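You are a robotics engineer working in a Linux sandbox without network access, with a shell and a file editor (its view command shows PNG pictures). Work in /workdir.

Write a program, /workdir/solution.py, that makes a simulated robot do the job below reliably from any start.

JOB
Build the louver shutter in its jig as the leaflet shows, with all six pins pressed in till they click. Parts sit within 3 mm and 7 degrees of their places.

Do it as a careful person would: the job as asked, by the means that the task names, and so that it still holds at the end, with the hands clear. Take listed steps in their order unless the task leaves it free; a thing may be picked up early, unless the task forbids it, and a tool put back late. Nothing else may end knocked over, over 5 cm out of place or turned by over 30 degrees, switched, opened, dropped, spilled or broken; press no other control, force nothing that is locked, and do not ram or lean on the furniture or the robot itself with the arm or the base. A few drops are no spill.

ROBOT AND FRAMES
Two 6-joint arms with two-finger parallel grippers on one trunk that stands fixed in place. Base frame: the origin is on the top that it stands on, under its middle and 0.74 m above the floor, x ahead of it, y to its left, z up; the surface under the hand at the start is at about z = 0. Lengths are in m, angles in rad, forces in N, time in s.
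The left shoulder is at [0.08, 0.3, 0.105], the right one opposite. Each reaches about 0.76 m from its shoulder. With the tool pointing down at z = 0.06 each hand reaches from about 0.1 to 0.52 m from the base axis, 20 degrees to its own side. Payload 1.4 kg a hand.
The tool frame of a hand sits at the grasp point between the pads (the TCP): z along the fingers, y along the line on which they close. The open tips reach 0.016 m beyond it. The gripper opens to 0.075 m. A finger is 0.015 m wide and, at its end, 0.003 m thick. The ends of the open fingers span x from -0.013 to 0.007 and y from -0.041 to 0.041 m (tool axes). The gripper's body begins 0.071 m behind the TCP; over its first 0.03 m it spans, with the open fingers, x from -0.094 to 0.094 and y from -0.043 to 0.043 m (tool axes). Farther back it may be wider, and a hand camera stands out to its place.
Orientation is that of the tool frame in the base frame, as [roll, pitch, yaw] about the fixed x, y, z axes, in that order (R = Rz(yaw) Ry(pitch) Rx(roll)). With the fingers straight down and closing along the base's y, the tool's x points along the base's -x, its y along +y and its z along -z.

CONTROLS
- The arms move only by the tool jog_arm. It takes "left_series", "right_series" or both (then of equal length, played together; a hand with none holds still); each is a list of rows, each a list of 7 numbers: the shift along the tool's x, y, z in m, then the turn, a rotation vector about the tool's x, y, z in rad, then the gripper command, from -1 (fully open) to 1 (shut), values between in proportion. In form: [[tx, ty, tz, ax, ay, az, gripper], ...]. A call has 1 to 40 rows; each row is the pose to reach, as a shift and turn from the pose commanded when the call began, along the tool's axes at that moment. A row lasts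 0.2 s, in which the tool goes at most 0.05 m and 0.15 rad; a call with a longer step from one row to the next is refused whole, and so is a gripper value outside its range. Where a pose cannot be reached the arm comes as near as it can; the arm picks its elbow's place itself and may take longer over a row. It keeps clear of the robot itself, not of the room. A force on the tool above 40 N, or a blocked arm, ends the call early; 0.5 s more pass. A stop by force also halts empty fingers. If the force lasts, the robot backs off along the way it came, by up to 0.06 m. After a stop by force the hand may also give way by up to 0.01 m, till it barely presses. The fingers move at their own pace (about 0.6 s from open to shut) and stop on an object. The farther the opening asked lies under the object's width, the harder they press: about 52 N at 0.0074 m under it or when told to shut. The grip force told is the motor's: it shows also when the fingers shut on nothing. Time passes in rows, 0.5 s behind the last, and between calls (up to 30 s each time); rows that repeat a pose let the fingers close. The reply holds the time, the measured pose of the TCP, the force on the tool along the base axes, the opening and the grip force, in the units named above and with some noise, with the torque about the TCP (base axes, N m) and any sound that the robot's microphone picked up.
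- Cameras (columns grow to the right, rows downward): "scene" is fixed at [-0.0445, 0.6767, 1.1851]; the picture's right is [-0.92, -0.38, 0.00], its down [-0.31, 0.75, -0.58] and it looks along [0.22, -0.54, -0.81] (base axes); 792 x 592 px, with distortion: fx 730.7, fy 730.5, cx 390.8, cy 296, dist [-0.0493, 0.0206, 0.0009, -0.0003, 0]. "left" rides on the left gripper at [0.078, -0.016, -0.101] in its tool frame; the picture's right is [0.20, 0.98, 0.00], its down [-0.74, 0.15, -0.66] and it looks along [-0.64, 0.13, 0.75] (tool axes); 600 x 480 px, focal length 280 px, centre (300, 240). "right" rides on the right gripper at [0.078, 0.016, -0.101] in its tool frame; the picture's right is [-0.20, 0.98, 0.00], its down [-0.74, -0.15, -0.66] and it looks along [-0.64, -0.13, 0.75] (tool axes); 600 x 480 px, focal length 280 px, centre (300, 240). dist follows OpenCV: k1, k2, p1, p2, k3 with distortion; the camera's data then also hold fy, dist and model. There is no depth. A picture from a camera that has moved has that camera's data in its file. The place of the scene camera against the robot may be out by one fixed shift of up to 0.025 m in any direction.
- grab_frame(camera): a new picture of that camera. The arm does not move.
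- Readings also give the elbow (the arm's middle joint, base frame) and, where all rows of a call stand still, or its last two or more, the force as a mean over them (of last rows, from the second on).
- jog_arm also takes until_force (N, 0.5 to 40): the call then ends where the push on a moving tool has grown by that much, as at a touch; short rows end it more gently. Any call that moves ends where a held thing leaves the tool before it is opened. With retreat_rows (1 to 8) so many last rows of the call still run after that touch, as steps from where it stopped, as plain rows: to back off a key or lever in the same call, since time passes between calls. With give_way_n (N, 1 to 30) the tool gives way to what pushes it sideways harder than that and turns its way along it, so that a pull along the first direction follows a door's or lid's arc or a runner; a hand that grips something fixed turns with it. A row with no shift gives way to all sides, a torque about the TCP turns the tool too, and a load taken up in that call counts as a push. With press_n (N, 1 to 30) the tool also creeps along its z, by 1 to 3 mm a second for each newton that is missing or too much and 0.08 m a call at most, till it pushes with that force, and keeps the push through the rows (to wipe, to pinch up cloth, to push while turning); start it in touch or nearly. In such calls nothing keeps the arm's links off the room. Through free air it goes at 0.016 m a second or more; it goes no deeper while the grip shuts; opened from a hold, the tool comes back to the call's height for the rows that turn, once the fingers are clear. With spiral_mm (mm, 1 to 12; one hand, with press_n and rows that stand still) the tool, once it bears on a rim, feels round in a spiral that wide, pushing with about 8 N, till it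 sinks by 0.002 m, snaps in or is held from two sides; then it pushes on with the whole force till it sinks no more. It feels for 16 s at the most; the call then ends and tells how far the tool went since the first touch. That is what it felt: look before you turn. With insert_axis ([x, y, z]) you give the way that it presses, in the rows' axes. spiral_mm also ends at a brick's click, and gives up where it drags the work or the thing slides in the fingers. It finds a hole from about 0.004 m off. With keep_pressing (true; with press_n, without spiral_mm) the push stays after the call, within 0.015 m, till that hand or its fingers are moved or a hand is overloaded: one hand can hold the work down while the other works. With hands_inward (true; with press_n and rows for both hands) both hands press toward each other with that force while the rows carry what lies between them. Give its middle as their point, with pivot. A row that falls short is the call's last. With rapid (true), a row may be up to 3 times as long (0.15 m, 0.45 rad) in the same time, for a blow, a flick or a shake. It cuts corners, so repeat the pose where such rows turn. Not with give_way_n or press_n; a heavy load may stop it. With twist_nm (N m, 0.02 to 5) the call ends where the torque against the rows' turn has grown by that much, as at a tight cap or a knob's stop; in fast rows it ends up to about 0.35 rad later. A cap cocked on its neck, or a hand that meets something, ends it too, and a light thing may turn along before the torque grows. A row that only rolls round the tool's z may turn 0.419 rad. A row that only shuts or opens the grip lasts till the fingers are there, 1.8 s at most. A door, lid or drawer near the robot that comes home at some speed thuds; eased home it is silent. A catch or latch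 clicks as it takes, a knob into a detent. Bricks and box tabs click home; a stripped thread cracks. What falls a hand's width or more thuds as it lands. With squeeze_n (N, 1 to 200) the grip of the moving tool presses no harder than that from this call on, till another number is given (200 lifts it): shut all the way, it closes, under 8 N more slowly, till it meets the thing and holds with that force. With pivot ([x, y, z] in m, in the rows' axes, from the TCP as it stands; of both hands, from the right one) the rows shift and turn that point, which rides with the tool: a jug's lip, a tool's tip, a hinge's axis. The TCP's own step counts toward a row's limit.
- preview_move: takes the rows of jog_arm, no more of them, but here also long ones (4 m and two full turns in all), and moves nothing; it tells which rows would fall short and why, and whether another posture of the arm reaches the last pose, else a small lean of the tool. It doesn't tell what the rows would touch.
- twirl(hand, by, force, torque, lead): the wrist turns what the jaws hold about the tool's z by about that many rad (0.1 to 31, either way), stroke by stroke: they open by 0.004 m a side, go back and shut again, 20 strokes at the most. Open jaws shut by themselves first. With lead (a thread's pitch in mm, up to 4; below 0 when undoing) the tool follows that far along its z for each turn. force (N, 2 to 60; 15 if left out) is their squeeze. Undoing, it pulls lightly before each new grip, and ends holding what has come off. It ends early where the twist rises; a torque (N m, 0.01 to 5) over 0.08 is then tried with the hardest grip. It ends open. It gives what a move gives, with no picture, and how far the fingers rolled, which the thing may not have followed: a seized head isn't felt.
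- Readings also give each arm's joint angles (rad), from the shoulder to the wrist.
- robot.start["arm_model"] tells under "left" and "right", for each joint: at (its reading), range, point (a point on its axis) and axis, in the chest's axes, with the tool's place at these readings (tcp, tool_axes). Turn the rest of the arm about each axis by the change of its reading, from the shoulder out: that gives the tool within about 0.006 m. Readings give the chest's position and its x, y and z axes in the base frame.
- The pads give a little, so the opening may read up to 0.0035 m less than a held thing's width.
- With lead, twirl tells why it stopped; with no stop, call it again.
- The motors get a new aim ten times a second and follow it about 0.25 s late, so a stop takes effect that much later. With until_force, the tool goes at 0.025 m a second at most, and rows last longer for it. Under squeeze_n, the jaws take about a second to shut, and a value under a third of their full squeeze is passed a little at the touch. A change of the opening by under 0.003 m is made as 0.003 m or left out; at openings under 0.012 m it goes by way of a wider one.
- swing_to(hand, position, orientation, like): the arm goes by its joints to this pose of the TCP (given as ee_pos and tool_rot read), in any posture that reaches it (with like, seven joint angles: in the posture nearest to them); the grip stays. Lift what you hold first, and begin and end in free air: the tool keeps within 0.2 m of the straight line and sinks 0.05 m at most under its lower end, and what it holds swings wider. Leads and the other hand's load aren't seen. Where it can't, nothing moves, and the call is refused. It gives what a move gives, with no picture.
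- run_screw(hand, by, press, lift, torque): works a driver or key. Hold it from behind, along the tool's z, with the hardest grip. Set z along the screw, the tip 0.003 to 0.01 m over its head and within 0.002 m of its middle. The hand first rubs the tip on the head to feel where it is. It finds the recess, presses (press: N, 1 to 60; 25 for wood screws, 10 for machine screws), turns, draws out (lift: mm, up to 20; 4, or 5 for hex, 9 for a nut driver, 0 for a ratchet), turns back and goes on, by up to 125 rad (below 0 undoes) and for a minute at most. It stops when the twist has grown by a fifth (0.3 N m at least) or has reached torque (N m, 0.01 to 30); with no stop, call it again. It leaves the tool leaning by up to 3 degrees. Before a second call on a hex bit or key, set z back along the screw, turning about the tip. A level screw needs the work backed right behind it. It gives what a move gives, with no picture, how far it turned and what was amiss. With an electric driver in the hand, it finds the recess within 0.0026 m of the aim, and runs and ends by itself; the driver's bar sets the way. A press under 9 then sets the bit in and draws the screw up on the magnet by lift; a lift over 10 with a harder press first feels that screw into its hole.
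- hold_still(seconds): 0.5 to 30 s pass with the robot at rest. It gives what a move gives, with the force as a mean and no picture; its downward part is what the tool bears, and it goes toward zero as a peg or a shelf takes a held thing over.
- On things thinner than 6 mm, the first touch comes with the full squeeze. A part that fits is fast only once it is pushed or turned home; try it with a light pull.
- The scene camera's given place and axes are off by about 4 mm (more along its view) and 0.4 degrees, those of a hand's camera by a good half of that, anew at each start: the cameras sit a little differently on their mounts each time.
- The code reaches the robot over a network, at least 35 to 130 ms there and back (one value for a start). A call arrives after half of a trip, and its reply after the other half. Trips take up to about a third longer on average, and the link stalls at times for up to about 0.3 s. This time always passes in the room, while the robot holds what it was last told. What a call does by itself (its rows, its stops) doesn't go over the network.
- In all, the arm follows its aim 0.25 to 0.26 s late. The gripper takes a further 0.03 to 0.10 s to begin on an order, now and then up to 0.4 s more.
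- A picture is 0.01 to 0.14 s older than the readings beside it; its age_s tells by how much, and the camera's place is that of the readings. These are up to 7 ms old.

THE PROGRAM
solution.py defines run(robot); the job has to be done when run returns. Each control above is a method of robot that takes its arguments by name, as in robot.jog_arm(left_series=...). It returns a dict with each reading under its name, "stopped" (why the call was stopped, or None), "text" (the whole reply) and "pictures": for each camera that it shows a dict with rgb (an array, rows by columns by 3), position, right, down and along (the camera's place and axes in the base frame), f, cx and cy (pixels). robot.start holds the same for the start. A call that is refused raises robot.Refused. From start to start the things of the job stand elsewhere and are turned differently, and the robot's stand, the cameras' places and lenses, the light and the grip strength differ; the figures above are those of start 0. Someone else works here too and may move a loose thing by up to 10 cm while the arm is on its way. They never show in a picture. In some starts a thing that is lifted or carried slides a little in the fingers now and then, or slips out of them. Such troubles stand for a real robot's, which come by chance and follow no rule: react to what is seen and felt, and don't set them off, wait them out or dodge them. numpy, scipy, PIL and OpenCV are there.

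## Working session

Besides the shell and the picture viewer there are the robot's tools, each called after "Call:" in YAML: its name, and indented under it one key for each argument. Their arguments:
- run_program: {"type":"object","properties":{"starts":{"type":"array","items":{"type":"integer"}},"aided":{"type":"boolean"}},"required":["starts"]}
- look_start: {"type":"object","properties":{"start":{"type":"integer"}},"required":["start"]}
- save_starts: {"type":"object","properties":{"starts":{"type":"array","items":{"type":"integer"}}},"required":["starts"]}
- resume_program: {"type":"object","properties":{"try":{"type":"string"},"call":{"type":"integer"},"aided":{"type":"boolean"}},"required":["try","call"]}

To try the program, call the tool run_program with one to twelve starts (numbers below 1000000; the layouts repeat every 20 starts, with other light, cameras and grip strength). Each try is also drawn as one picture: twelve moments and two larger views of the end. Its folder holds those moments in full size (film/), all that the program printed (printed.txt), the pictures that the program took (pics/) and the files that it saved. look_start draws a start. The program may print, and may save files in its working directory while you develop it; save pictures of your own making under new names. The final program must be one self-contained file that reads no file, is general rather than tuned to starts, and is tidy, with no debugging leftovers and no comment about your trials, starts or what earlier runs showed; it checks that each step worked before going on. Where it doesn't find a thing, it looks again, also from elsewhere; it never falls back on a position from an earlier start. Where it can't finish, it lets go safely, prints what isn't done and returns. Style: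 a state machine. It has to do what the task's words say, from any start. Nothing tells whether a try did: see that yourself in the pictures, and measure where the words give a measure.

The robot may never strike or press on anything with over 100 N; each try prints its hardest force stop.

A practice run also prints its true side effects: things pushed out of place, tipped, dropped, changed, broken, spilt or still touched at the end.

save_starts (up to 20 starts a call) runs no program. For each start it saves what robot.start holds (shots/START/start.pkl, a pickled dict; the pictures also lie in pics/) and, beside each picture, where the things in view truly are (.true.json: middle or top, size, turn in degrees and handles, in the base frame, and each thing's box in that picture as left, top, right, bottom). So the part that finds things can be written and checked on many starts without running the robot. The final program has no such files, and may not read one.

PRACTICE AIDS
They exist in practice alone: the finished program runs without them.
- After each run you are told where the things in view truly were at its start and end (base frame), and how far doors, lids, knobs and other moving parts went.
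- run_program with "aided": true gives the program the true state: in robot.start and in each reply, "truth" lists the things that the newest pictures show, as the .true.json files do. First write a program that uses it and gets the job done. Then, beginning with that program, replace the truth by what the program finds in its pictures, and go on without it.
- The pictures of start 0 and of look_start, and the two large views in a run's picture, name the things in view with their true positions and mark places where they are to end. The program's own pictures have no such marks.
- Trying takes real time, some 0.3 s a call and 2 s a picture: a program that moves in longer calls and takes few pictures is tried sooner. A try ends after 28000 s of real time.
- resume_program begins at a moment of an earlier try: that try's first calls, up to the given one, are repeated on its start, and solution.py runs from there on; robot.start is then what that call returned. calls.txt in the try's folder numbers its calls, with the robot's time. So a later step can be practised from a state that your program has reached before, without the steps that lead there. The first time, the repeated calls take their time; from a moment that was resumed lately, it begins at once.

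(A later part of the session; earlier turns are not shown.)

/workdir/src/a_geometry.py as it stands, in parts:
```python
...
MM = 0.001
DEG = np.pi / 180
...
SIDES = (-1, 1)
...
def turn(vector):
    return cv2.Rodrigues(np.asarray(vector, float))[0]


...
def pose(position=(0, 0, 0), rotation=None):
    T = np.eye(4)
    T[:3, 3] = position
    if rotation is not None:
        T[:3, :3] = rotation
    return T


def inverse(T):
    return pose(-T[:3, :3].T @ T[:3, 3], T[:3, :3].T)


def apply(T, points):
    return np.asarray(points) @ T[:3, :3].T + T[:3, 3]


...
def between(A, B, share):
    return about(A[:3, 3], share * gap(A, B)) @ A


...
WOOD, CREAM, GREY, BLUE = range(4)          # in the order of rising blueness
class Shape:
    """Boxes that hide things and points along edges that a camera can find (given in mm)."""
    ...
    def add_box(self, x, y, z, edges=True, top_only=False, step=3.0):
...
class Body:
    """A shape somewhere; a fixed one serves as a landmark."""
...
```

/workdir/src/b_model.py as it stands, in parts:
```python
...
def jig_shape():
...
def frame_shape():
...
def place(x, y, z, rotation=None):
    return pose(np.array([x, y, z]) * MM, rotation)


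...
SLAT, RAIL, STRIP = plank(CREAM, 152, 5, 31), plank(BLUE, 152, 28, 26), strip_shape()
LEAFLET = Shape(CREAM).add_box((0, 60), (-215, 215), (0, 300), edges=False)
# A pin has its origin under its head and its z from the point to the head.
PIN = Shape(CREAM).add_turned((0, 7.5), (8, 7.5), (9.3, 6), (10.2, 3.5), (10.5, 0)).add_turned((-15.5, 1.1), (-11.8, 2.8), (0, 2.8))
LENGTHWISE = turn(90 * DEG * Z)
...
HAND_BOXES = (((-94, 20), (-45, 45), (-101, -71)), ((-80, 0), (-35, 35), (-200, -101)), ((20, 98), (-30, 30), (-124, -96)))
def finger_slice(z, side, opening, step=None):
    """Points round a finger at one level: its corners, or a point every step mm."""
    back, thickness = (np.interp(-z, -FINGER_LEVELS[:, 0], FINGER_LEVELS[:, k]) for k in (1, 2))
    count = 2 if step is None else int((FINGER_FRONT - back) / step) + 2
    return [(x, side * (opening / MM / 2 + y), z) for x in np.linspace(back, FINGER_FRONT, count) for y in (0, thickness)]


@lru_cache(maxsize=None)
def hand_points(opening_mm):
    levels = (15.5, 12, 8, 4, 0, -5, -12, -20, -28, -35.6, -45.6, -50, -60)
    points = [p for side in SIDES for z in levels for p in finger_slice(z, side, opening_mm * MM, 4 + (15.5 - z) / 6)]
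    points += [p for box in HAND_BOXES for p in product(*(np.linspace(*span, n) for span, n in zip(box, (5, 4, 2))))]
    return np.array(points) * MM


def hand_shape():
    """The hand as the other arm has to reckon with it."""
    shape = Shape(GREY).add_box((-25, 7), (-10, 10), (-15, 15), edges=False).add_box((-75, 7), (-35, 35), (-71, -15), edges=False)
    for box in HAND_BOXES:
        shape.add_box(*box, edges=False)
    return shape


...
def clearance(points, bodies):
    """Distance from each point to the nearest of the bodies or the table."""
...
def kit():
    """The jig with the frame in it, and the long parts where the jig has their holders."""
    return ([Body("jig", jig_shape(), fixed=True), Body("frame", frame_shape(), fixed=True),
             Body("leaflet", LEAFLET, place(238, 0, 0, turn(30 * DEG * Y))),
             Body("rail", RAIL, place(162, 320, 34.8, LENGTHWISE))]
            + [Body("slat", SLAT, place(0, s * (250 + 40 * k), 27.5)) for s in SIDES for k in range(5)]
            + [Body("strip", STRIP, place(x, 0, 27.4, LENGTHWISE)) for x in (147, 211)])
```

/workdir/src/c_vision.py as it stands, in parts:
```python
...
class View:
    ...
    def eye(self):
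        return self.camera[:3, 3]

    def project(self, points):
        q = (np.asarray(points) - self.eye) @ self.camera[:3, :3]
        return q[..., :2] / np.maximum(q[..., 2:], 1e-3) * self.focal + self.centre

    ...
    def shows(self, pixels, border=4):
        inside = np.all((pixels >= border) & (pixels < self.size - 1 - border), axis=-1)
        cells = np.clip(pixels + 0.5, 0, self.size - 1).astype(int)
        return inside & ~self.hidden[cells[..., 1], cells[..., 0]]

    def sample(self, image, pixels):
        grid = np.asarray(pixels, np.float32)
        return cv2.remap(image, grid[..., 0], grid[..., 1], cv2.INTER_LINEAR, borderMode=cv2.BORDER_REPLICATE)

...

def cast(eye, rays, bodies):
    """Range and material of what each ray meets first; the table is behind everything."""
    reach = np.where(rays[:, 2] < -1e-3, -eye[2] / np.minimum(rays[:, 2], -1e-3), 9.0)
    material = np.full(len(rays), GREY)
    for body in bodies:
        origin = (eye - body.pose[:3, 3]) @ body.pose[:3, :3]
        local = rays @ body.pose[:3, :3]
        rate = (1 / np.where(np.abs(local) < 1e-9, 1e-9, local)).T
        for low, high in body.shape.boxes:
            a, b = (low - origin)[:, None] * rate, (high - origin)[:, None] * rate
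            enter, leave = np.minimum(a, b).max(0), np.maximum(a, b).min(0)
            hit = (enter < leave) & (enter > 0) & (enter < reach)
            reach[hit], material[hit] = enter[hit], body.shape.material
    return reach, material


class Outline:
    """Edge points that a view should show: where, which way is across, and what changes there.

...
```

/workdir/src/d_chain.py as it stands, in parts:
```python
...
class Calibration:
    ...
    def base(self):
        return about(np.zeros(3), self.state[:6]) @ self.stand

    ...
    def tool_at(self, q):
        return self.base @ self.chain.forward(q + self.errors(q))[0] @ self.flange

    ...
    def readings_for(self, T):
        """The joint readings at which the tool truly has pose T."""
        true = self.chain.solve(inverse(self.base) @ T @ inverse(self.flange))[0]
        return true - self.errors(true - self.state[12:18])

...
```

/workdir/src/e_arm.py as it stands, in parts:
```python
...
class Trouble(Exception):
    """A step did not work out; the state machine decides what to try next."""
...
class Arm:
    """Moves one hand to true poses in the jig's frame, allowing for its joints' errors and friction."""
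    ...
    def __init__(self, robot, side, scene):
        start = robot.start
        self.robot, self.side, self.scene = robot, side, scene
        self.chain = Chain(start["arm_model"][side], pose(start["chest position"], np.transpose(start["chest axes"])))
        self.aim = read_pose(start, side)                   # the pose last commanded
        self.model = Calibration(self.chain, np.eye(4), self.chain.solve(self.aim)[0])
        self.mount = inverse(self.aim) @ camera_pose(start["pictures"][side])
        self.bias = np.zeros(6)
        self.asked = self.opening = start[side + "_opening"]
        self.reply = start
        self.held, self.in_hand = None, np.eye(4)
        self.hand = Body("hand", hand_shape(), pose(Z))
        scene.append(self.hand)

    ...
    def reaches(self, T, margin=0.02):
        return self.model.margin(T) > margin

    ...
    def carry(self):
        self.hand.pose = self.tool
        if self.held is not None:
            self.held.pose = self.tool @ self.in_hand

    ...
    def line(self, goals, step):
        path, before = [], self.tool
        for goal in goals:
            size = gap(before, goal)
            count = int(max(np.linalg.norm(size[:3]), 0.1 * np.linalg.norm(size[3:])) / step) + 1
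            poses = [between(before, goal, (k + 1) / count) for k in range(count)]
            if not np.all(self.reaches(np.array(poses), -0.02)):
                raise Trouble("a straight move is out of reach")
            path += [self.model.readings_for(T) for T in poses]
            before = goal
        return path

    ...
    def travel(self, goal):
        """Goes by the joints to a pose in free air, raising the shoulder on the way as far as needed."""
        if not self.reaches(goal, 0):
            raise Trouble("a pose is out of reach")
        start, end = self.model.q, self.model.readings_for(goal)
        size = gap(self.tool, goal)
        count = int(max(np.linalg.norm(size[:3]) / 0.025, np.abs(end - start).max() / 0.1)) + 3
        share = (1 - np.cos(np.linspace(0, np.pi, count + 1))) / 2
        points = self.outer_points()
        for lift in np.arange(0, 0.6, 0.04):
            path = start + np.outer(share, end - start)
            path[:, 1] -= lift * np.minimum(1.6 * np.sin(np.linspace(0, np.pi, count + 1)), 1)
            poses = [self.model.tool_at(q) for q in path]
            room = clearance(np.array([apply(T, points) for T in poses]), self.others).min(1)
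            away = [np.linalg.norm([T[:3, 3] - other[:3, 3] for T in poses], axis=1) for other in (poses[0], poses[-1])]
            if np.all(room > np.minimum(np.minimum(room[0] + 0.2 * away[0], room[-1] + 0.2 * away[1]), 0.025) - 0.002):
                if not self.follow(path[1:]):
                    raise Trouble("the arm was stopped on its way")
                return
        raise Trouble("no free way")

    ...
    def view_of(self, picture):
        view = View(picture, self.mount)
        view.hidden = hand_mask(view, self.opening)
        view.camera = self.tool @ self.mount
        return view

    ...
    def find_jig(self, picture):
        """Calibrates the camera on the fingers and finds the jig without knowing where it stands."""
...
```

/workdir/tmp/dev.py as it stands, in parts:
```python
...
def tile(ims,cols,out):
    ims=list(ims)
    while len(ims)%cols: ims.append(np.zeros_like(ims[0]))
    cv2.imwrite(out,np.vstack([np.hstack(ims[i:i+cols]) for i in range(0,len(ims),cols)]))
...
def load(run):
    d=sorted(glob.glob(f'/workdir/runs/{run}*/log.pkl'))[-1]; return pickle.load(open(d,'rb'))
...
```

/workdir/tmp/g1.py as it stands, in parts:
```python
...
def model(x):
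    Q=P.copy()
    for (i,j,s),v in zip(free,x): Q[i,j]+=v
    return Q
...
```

View /workdir/tmp/a.png

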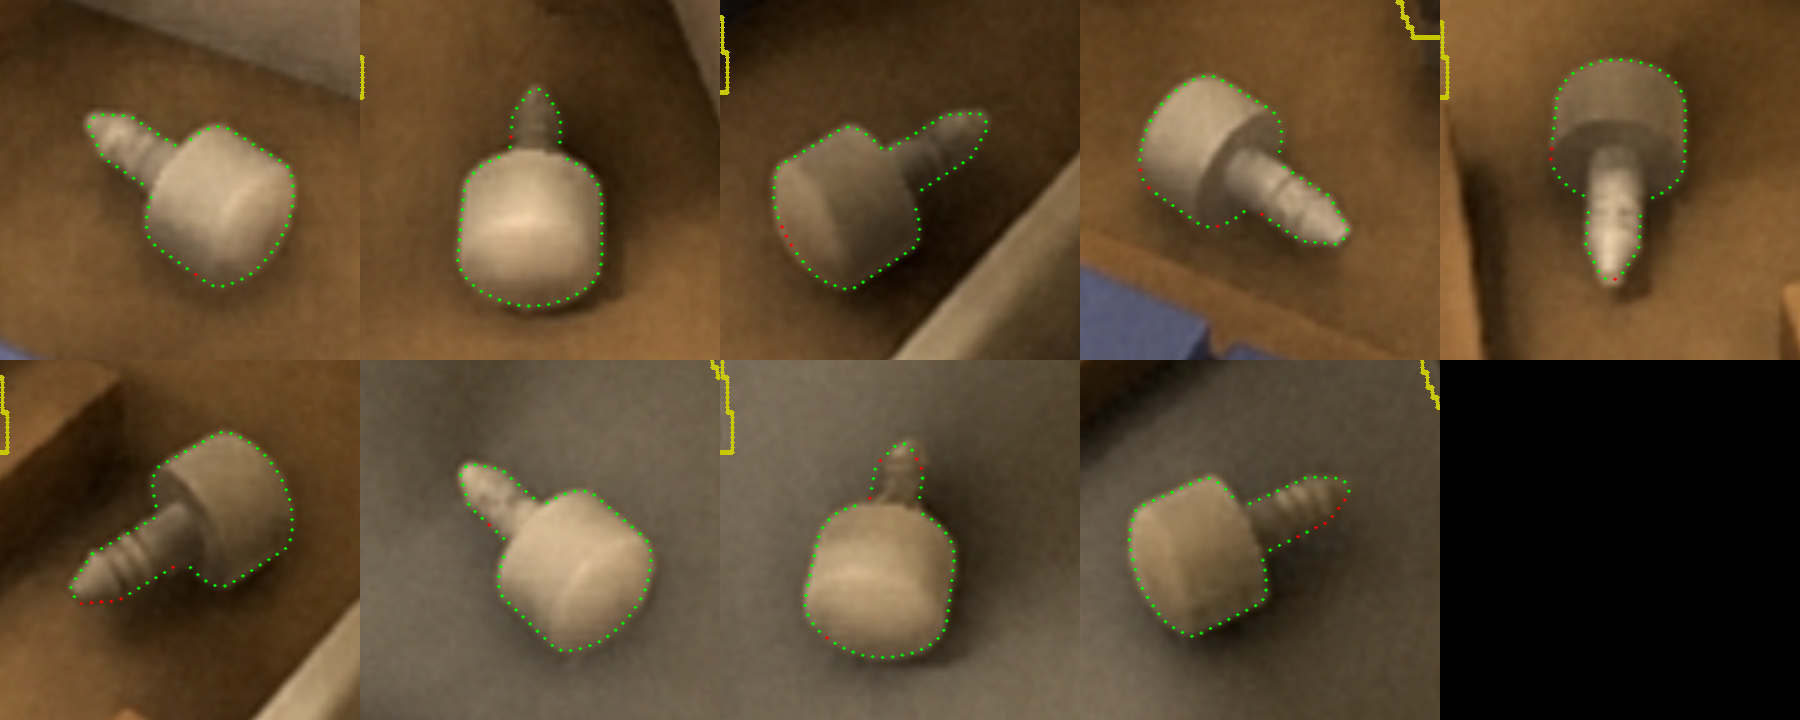

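```bash
cd /workdir; ls runs/014_start0 runs/014_start0/film start0/pics; cat runs/014_start0/printed.txt | cut -c1-400 | tail -30
```

```text
runs/014_start0:
calls.txt
film
film.png
log.pkl
pics
printed.txt
solution.py

runs/014_start0/film:
00_0s.png
01_13s.png
02_19s.png
03_32s.png
04_45s.png
05_54s.png
06_66s.png
07_73s.png
08_85s.png
09_99s.png
10_104s.png
11_110s.png

start0/pics:
000_left.json
000_left.png
000_right.json
000_right.png
000_scene.json
000_scene.png
strip ('right', 0, 0, np.float64(0.2), np.float64(0.24060186053595123))
 found True [ 0.27 -0.46  0.01  0.03 -0.01  0.04]
 found True [ 0.38 -0.16  0.14 -0.01 -0.04 -0.05]
 grip 0.0311 [ 0.03 -0.13  0.68  0.04 -0.09 -0.22]
 held True [-0.45  0.03  0.12  0.04  0.11  0.26]
 held True [ 0.06  0.   -0.07  0.02  0.06  0.04] frame [ 0.19 -0.59 -0.03]
 held True [ 0.08  0.02 -0.09  0.01  0.05 -0.01] [-3.71  0.45  8.96 -0.06  0.09  0.03]
 down [ 0.72  0.07 -0.37  0.2   0.04 -0.05] [1.  1.2 3.5]
 end True [ 0.31 -0.95 -0.09  0.02  0.04  0.04]
strip ('right', 0, 0, np.float64(0.4), np.float64(0.25414883589716175))
 found True [ 0.71 -1.01 -0.11  0.01  0.02 -0.04]
 found True [-0.03  0.29  0.26 -0.   -0.05 -0.03]
 grip 0.0311 [ 0.02  0.97 -0.3   0.02 -0.05  0.03]
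 held True [-0.48 -0.01  0.01 -0.   -0.01 -0.01]
 held True [ 0.04  0.03 -0.06 -0.01  0.04 -0.01] frame [ 0.23 -0.41 -0.11]
 held True [-0.    0.06 -0.15  0.01  0.01 -0.03] [ 2.04 -1.12  8.45 -0.14  0.12  0.03]
 down [ 0.11  0.65  0.16  0.16 -0.27  0.11] [4.5 2.1 2.3]
 end True [ 0.81  0.51  0.25  0.1  -0.27 -0.01]
{'name': 'strip pin', 'centre': [0.299, -0.278, 0.02], 'size': [0.015, 0.015, 0.026], 'yaw': 76.0, 'tilt': 90, 'foot_top_z': [0.011, 0.029]}
{'name': 'strip pin', 'centre': [0.368, -0.273, 0.02], 'size': [0.015, 0.015, 0.026], 'yaw': 76.0, 'tilt': 90, 'foot_top_z': [0.011, 0.029]}
{'name': 'strip pin', 'centre': [0.228, -0.536, 0.007], 'size': [0.015, 0.015, 0.026], 'yaw': -112.0, 'tilt': 90, 'foot_top_z': [-0.001, 0.016]}
```

View /workdir/runs/014_start0/film.png

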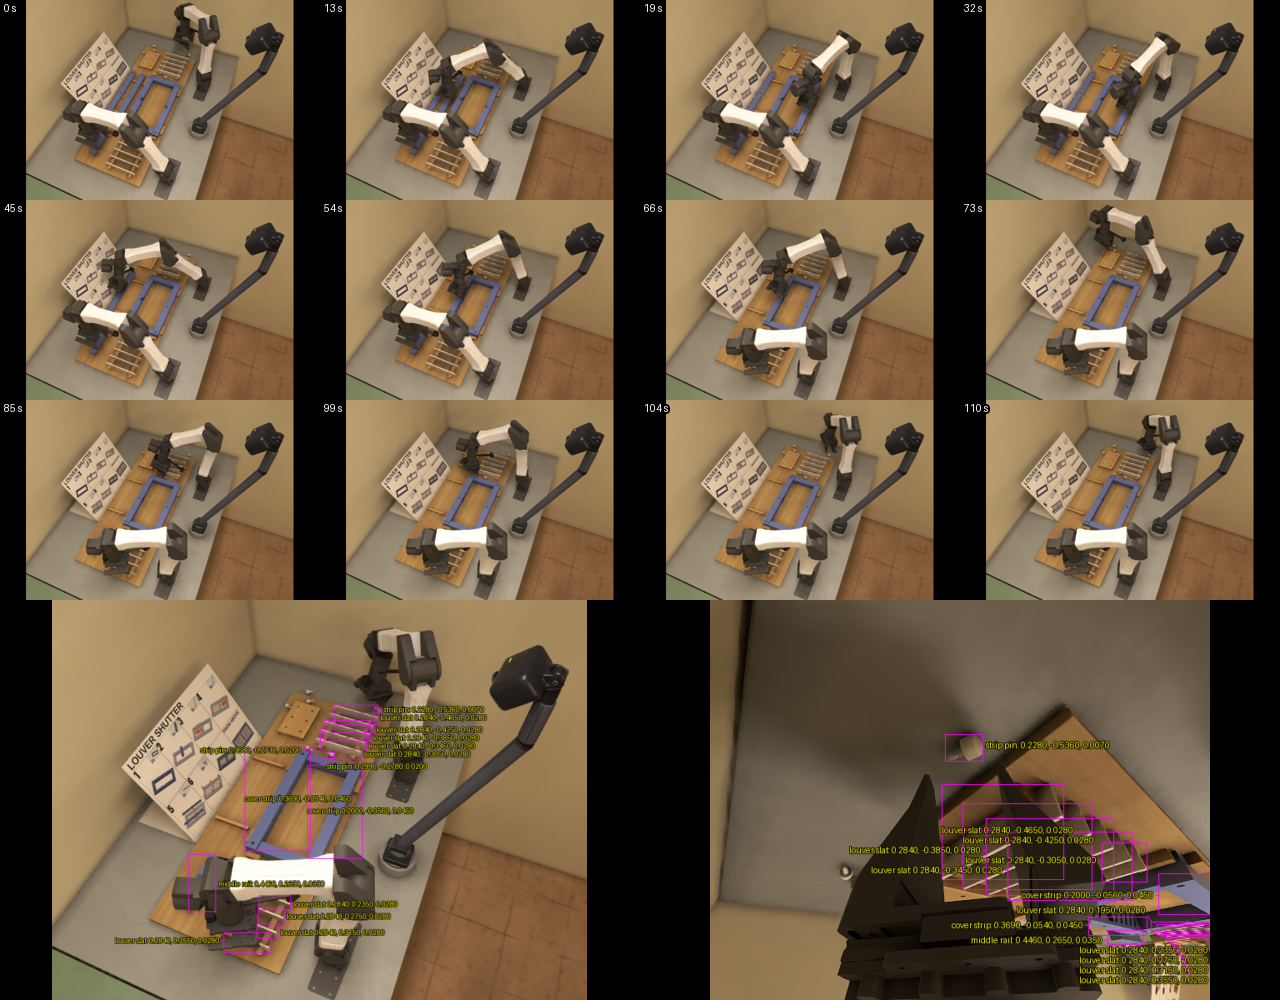

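```bash
cd /workdir/tmp; export OMP_NUM_THREADS=1; cat > w1.py <<'E'
from dev import *
ims=[]
class R: pass
for n in (0,1,2,3,6,7,8,10,12,13,16,17):
    r=R(); r.start=pickle.load(open(f'../shots/{n}/start.pkl','rb')); S=kit(); a=Arm(r,'right',S); ok=a.find_jig(r.start['pictures']['right'])
    v=a.view_of(r.start['pictures']['right']); y0=-a.model.base[1,3]
    g=np.indices((400,400)).reshape(2,-1).T*0.002
    P=np.c_[0.5-g[:,0],-0.1-g[:,1],np.zeros(len(g))]
    px=v.project(P).reshape(400,400,2); im=v.sample(v.rgb,px)[:,:,::-1].astype(np.uint8).copy(); im[~v.shows(px)]=0
    for y in (-0.5,-0.6,-0.7): cv2.line(im,(int((-0.1-y)/0.002),0),(int((-0.1-y)/0.002),400),(0,255,0))
    for x in (0.4,0.2,0,-0.2): cv2.line(im,(0,int((0.5-x)/0.002)),(10,int((0.5-x)/0.002)),(0,255,0))
    cv2.putText(im,'%d y0=%.3f'%(n,y0),(5,18),0,0.6,(0,255,255),2); ims.append(im)
tile(ims,4,'a.png')
E
python w1.py
```

```text
(no output)
```

View /workdir/tmp/a.png

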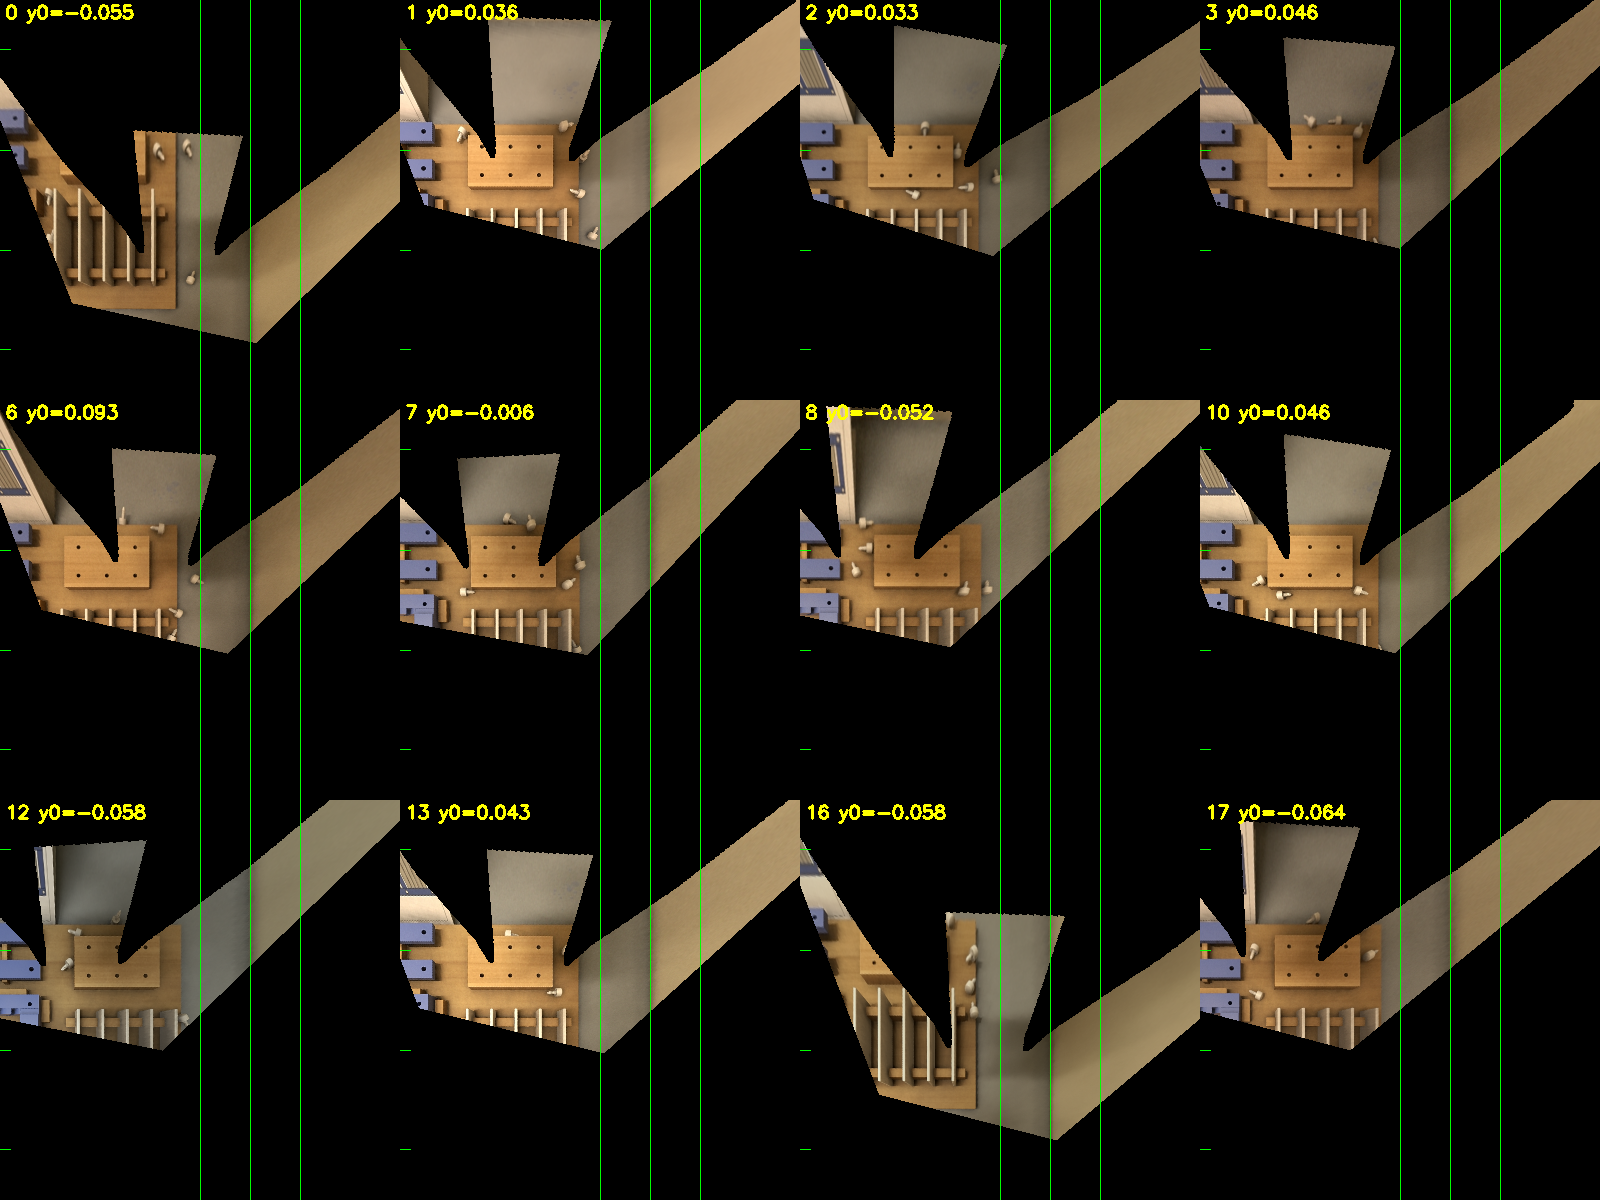

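```bash
cd /workdir; cp -r src tmp/src_ctx3; python - <<'E'
import re
def sub(path, old, new, count=1):
    s=open(path).read(); assert old in s, (path, old); open(path,'w').write(s.replace(old,new,count))
sub('src/b_model.py','''def hand_shape():
    """The hand as the other arm has to reckon with it."""
    shape = Shape(GREY).add_box((-25, 7), (-10, 10), (-15, 15), edges=False).add_box((-75, 7), (-35, 35), (-71, -15), edges=False)
    for box in HAND_BOXES:
''','''@lru_cache(maxsize=None)
def hand_shape(opening_mm):
    shape = Shape(GREY)
    levels = (15.5, 12, 8, 4, 0, -6, -13, -22, -35.6, -50, -71)
    for side, (high, low) in product(SIDES, zip(levels, levels[1:])):
        corners = np.array(finger_slice((2 * low + high) / 3, side, opening_mm * MM))
        shape.add_box(corners[[0, -1], 0], corners[[0, -1], 1], (low, high), edges=False)
    for box in HAND_BOXES:
''')
sub('src/b_model.py','''LEAFLET = Shape(CREAM).add_box((0, 60), (-215, 215), (0, 300), edges=False)
''','''LEAFLET = Shape(CREAM).add_box((0, 60), (-215, 215), (0, 300), edges=False)
WALL = Shape(WOOD).add_box((-600, 600), (-700, -600), (0, 900), edges=False)
''')
sub('src/b_model.py','''    """The jig with the frame in it, and the long parts where the jig has their holders."""
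    return ([Body("jig", jig_shape(), fixed=True), Body("frame", frame_shape(), fixed=True),
             Body("leaflet", LEAFLET, place(238, 0, 0, turn(30 * DEG * Y))),
             Body("rail", RAIL, place(162, 320, 34.8, LENGTHWISE))]
            + [Body("slat", SLAT, place(0, s * (250 + 40 * k), 27.5)) for s in SIDES for k in range(5)]
''','''    """The work place with the frame in its jig, and the long parts where the jig has their holders."""
    return ([Body("jig", jig_shape(), fixed=True), Body("frame", frame_shape(), fixed=True),
             Body("leaflet", LEAFLET, place(238, 0, 0, turn(30 * DEG * Y))), Body("wall", WALL),
             Body("rail", RAIL, place(162, 320, 34.8, LENGTHWISE))]
            + [Body("slat", SLAT, place(0, s * (250 + 40 * k), 27.5)) for s in (1, -1) for k in range(5)]
''')
sub('src/c_vision.py','''        rate = (1 / np.where(np.abs(local) < 1e-9, 1e-9, local)).T
        for low, high in body.shape.boxes:
            a, b = (low - origin)[:, None] * rate, (high - origin)[:, None] * rate
            enter, leave = np.minimum(a, b).max(0), np.maximum(a, b).min(0)
            hit = (enter < leave) & (enter > 0) & (enter < reach)
            reach[hit], material[hit] = enter[hit], body.shape.material
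    return reach, material
''','''        rate = (1 / np.where(np.abs(local) < 1e-9, 1e-9, local)).T
        boxes = body.shape.boxes - origin
        enter, leave = crossing(boxes.min((0, 1)), boxes.max((0, 1)), rate)
        near = np.flatnonzero((enter < leave) & (leave > 0) & (enter < reach))
        rate = rate[:, near]
        for low, high in boxes if len(near) else ():
            enter, leave = crossing(low, high, rate)
            hit = (enter < leave) & (enter > 0) & (enter < reach[near])
            reach[near[hit]], material[near[hit]] = enter[hit], body.shape.material
    return reach, material
''')
sub('src/c_vision.py','''def cast(eye, rays, bodies):''','''def crossing(low, high, rate):
    a, b = low[:, None] * rate, high[:, None] * rate
    return np.minimum(a, b).max(0), np.maximum(a, b).min(0)


def cast(eye, rays, bodies):''')
sub('src/e_arm.py','''        self.held, self.in_hand = None, np.eye(4)
        self.hand = Body("hand", hand_shape(), pose(Z))
''','''        self.held, self.in_hand, self.grip = None, np.eye(4), None
        self.hand = Body("hand", hand_shape(75), pose(Z))
''')
sub('src/e_arm.py','''        self.hand.pose = self.tool
''','''        self.hand.pose, self.hand.shape = self.tool, hand_shape(round(self.opening / MM))
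''')
sub('src/a_geometry.py','''def inverse(T):
    return pose(-T[:3, :3].T @ T[:3, 3], T[:3, :3].T)


def apply(T, points):
    return np.asarray(points) @ T[:3, :3].T + T[:3, 3]
''','''def poses(positions, rotations):
    T = np.tile(np.eye(4), (len(positions), 1, 1))
    T[:, :3, 3], T[:, :3, :3] = positions, rotations
    return T


def inverse(T):
    return pose(-T[:3, :3].T @ T[:3, 3], T[:3, :3].T)


def apply(T, points):
    return np.asarray(points) @ T[:3, :3].T + T[:3, 3]


def apply_each(stack, points):
    return points @ np.swapaxes(stack[..., :3, :3], -1, -2) + stack[..., None, :3, 3]
''')
sub('src/e_arm.py','''            poses = [between(before, goal, (k + 1) / count) for k in range(count)]
            if not np.all(self.reaches(np.array(poses), -0.02)):
                raise Trouble("a straight move is out of reach")
            path += [self.model.readings_for(T) for T in poses]
''','''            steps = [between(before, goal, (k + 1) / count) for k in range(count)]
            if not np.all(self.reaches(np.array(steps), -0.02)):
                raise Trouble("a straight move is out of reach")
            path += [self.model.readings_for(T) for T in steps]
''')
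sub('src/e_arm.py','''            poses = [self.model.tool_at(q) for q in path]
            room = clearance(np.array([apply(T, points) for T in poses]), self.others).min(1)
            away = [np.linalg.norm([T[:3, 3] - other[:3, 3] for T in poses], axis=1) for other in (poses[0], poses[-1])]
''','''            steps = np.array([self.model.tool_at(q) for q in path])
            room = clearance(apply_each(steps, points), self.others).min(1)
            away = [np.linalg.norm(steps[:, :3, 3] - other[:3, 3], axis=1) for other in (steps[0], steps[-1])]
''')
E
git init -q . 2>/dev/null; printf 'runs\nshots\npics\nstart0\ntmp\n' > .gitignore; git add -A >/dev/null 2>&1; git -c user.name=me -c user.email=me@x commit -qm "state at context 4" && echo ok
cd tmp; export OMP_NUM_THREADS=1; python - <<'E'
from dev import *
E
sed -n 1,12p ../runs/014_start0/calls.txt | cut -c1-200; ls -la --time-style=full-iso ../runs/013_start6 ../runs/012_start6 | head -30; tail -2 ../runs/013_start6/calls.txt | cut -c1-200
```

```text
1 7.6 s jog_arm
2 7.7 s grab_frame
3 12.7 s jog_arm
4 12.8 s grab_frame
5 14.2 s jog_arm
6 16.4 s jog_arm
7 16.4 s grab_frame
8 19.4 s jog_arm
9 19.5 s grab_frame
10 23.3 s jog_arm
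11 26.3 s jog_arm
12 26.3 s grab_frame
../runs/012_start6:
total 41096
drwxr-xr-x  4 agent agent     4096 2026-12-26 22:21:27.443110826 +0000 .
drwxr-xr-x 22 agent agent     4096 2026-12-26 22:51:40.611187303 +0000 ..
-rw-r--r--  1 agent agent     2209 1970-01-01 00:00:00.000000000 +0000 calls.txt
drwxr-xr-x  2 agent agent     4096 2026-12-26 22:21:27.431110826 +0000 film
-rw-r--r--  1 agent agent  1359468 1970-01-01 00:00:00.000000000 +0000 film.png
-rw-r--r--  1 agent agent 40641686 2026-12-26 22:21:01.995109753 +0000 log.pkl
drwxr-xr-x  2 agent agent     4096 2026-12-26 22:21:01.865777319 +0000 pics
-rw-r--r--  1 agent agent     2655 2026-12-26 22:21:01.967109752 +0000 printed.txt
-rw-r--r--  1 agent agent    49575 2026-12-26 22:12:48.400340496 +0000 solution.py

../runs/013_start6:
total 69504
drwxr-xr-x  4 agent agent     4096 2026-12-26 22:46:53.163175179 +0000 .
drwxr-xr-x 22 agent agent     4096 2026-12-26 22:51:40.611187303 +0000 ..
-rw-r--r--  1 agent agent     3768 1970-01-01 00:00:00.000000000 +0000 calls.txt
drwxr-xr-x  2 agent agent     4096 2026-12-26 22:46:53.147175178 +0000 film
-rw-r--r--  1 agent agent  1385327 1970-01-01 00:00:00.000000000 +0000 film.png
-rw-r--r--  1 agent agent 69698638 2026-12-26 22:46:21.515173844 +0000 log.pkl
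drwxr-xr-x  2 agent agent     4096 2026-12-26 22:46:18.870505845 +0000 pics
-rw-r--r--  1 agent agent     4597 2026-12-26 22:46:18.967173736 +0000 printed.txt
-rw-r--r--  1 agent agent    51582 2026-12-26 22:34:58.666520345 +0000 solution.py
186 445.3 s grab_frame
187 447.4 s jog_armbash: git: command not found
Traceback (most recent call last):
  File "<stdin>", line 1, in <module>
  File "/workdir/tmp/dev.py", line 17, in <module>
    SHAPES=dict(pin=PIN,hand=hand_shape(),jig=jig_shape(),frame=frame_shape(),leaflet=LEAFLET,rail=RAIL,slat=SLAT,strip=STRIP)
                             ~~~~~~~~~~^^
TypeError: hand_shape() missing 1 required positional argument: 'opening_mm'
```

```bash
cd /workdir/runs; rm -f ../.gitignore; for d in *; do echo $d $(stat -c %y $d/solution.py | cut -c12-19) $(stat -c %y $d/printed.txt | cut -c12-19) $(tail -1 $d/calls.txt | cut -c1-20) pics $(grep -c grab $d/calls.txt); done; df -h /workdir | tail -1; du -sh /workdir
```

```text
002_start1 pics
003_start2 20:34:34 20:34:56 20 9.0 s grab_frame pics 14
004_start2 20:36:32 20:36:51 146 119.7 s grab_fra pics 48
005_start2 20:43:00 20:43:01 148 87.6 s grab_fram pics 68
006_start10 21:02:25 21:10:55 289 353.4 s jog_arm pics 90
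006_start13 21:02:23 21:10:31 290 330.3 s jog_arm pics 90
006_start7 21:02:24 21:10:29 290 334.3 s jog_arm pics 90
007_start10 21:12:41 21:12:41 128 143.8 s hold_sti pics 0
008_start10 21:16:58 21:28:14 144 606.0 s jog_arm pics 0
008_start3 21:16:56 21:28:40 144 612.6 s jog_arm pics 0
009_start0 21:32:13 21:34:37 33 70.7 s grab_frame pics 13
009_start10 21:32:12 21:34:48 34 74.4 s grab_frame pics 13
010_start6 21:37:21 21:45:44 100 246.1 s grab_fra pics 35
011_start6 22:00:35 22:07:02 151 370.7 s jog_arm pics 3
012_start0 22:12:47 22:19:57 112 251.4 s grab_fra pics 40
012_start6 22:12:48 22:21:01 112 263.6 s grab_fra pics 40
013_start1 22:34:58 22:44:50 172 386.8 s jog_arm pics 60
013_start6 22:34:58 22:46:18 187 447.4 s jog_arm pics 60
014_start0 22:51:40 22:54:09 60 109.8 s grab_fram pics 27
014_start1 22:51:39 22:53:02 24 64.5 s jog_arm pics 7
/dev/vda        252G  2.7G   79G   4% /
1.3G	/workdirstat: cannot statx '002_start1/solution.py': No such file or directory
stat: cannot statx '002_start1/printed.txt': No such file or directory
tail: cannot open '002_start1/calls.txt' for reading: No such file or directory
grep: 002_start1/calls.txt: No such file or directory
```

```bash
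cd /workdir/runs; ls 013_start6/pics | head -8; ls 013_start6/pics | wc -l; grep grab 013_start6/calls.txt | head -3; du -sh 013_start6/pics; cd ../tmp; python - <<'E'
import pickle
L,V=pickle.load(open('../runs/012_start0/log.pkl','rb'))
for e in L:
    if e[0]=='call' and e[4]['stopped']: print(e[4]['text']); print([k for k in e[4]])
print([e for e in L if e[0]=='call'][5][4]['text'])
E
```

```text
000_left.json
000_left.png
000_right.json
000_right.png
000_scene.json
000_scene.png
003_left.json
003_left.png
126
2 5.5 s grab_frame
6 13.0 s grab_frame
8 19.2 s grab_frame
26M	013_start6/pics
t: 13.9
left_ee_pos: [0.449, 0.2496, 0.0923]
left_tool_rot: [-3.093, -0.021, -1.545]
left_wrist_force: [-0.6, 0.0, -1.8]
left_wrist_torque: [0.0, -0.02, -0.01]
left_opening: 0.0
left_grasp_force: 37.3
left_joint angles: [0.007, 0.407, 0.0, 1.47, 1.218, 1.552, 1.606]
left_elbow: [0.184, 0.2991, 0.3479]
right_ee_pos: [0.218, -0.5076, 0.1306]
right_tool_rot: [3.14, -0.01, 3.134]
right_wrist_force: [0.4, 0.8, 0.1]
right_wrist_torque: [-0.04, -0.03, 0.01]
right_opening: 0.075
right_grasp_force: 0.1
right_joint angles: [-0.796, 0.075, 0.0, 1.728, 1.347, 1.578, -0.789]
right_elbow: [0.0881, -0.3281, 0.368]
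left joints allow a turn about the tool's z of: [3.84, -0.349]
chest position: [0.0001, 0.0, 0.105]
chest axes: [[1.0, 0.0, 0.0], [0.0, 1.0, 0.0], [0.0, 0.0, 1.0]]
stopped in row 4 (left hand): the held thing left the tool; the commanded pose is now the measured one
['stopped', 'text', 't', 'left_ee_pos', 'left_tool_rot', 'left_wrist_force', 'left_wrist_torque', 'left_opening', 'left_grasp_force', 'left_joint angles', 'left_elbow', 'right_ee_pos', 'right_tool_rot', 'right_wrist_force', 'right_wrist_torque', 'right_opening', 'right_grasp_force', 'right_joint angles', 'right_elbow', "left joints allow a turn about the tool's z of", 'chest position', 'chest axes', 'stopped in row 4 (left hand)']
t: 22.6
left_ee_pos: [0.2622, -0.0659, 0.0783]
left_tool_rot: [-3.084, 0.011, -3.115]
left_wrist_force: [-0.8, 1.9, -1.5]
left_wrist_torque: [-0.02, -0.01, 0.0]
left_opening: 0.0
left_grasp_force: 36.9
left_joint angles: [0.969, 0.627, 0.0, 1.185, 1.276, 1.548, 0.995]
left_elbow: [0.159, 0.1561, 0.3189]
right_ee_pos: [0.218, -0.5075, 0.1306]
right_tool_rot: [3.14, -0.01, 3.134]
right_wrist_force: [-1.0, 0.6, 0.5]
right_wrist_torque: [-0.01, -0.03, -0.02]
right_opening: 0.075
right_grasp_force: 0.0
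right_joint angles: [-0.796, 0.075, 0.0, 1.728, 1.347, 1.578, -0.789]
right_elbow: [0.0881, -0.3281, 0.368]
left joints allow a turn about the tool's z of: [3.142, -1.047]
chest position: [0.0001, 0.0, 0.105]
chest axes: [[1.0, 0.0, 0.0], [0.0, 1.0, 0.0], [0.0, 0.0, 1.0]]
```

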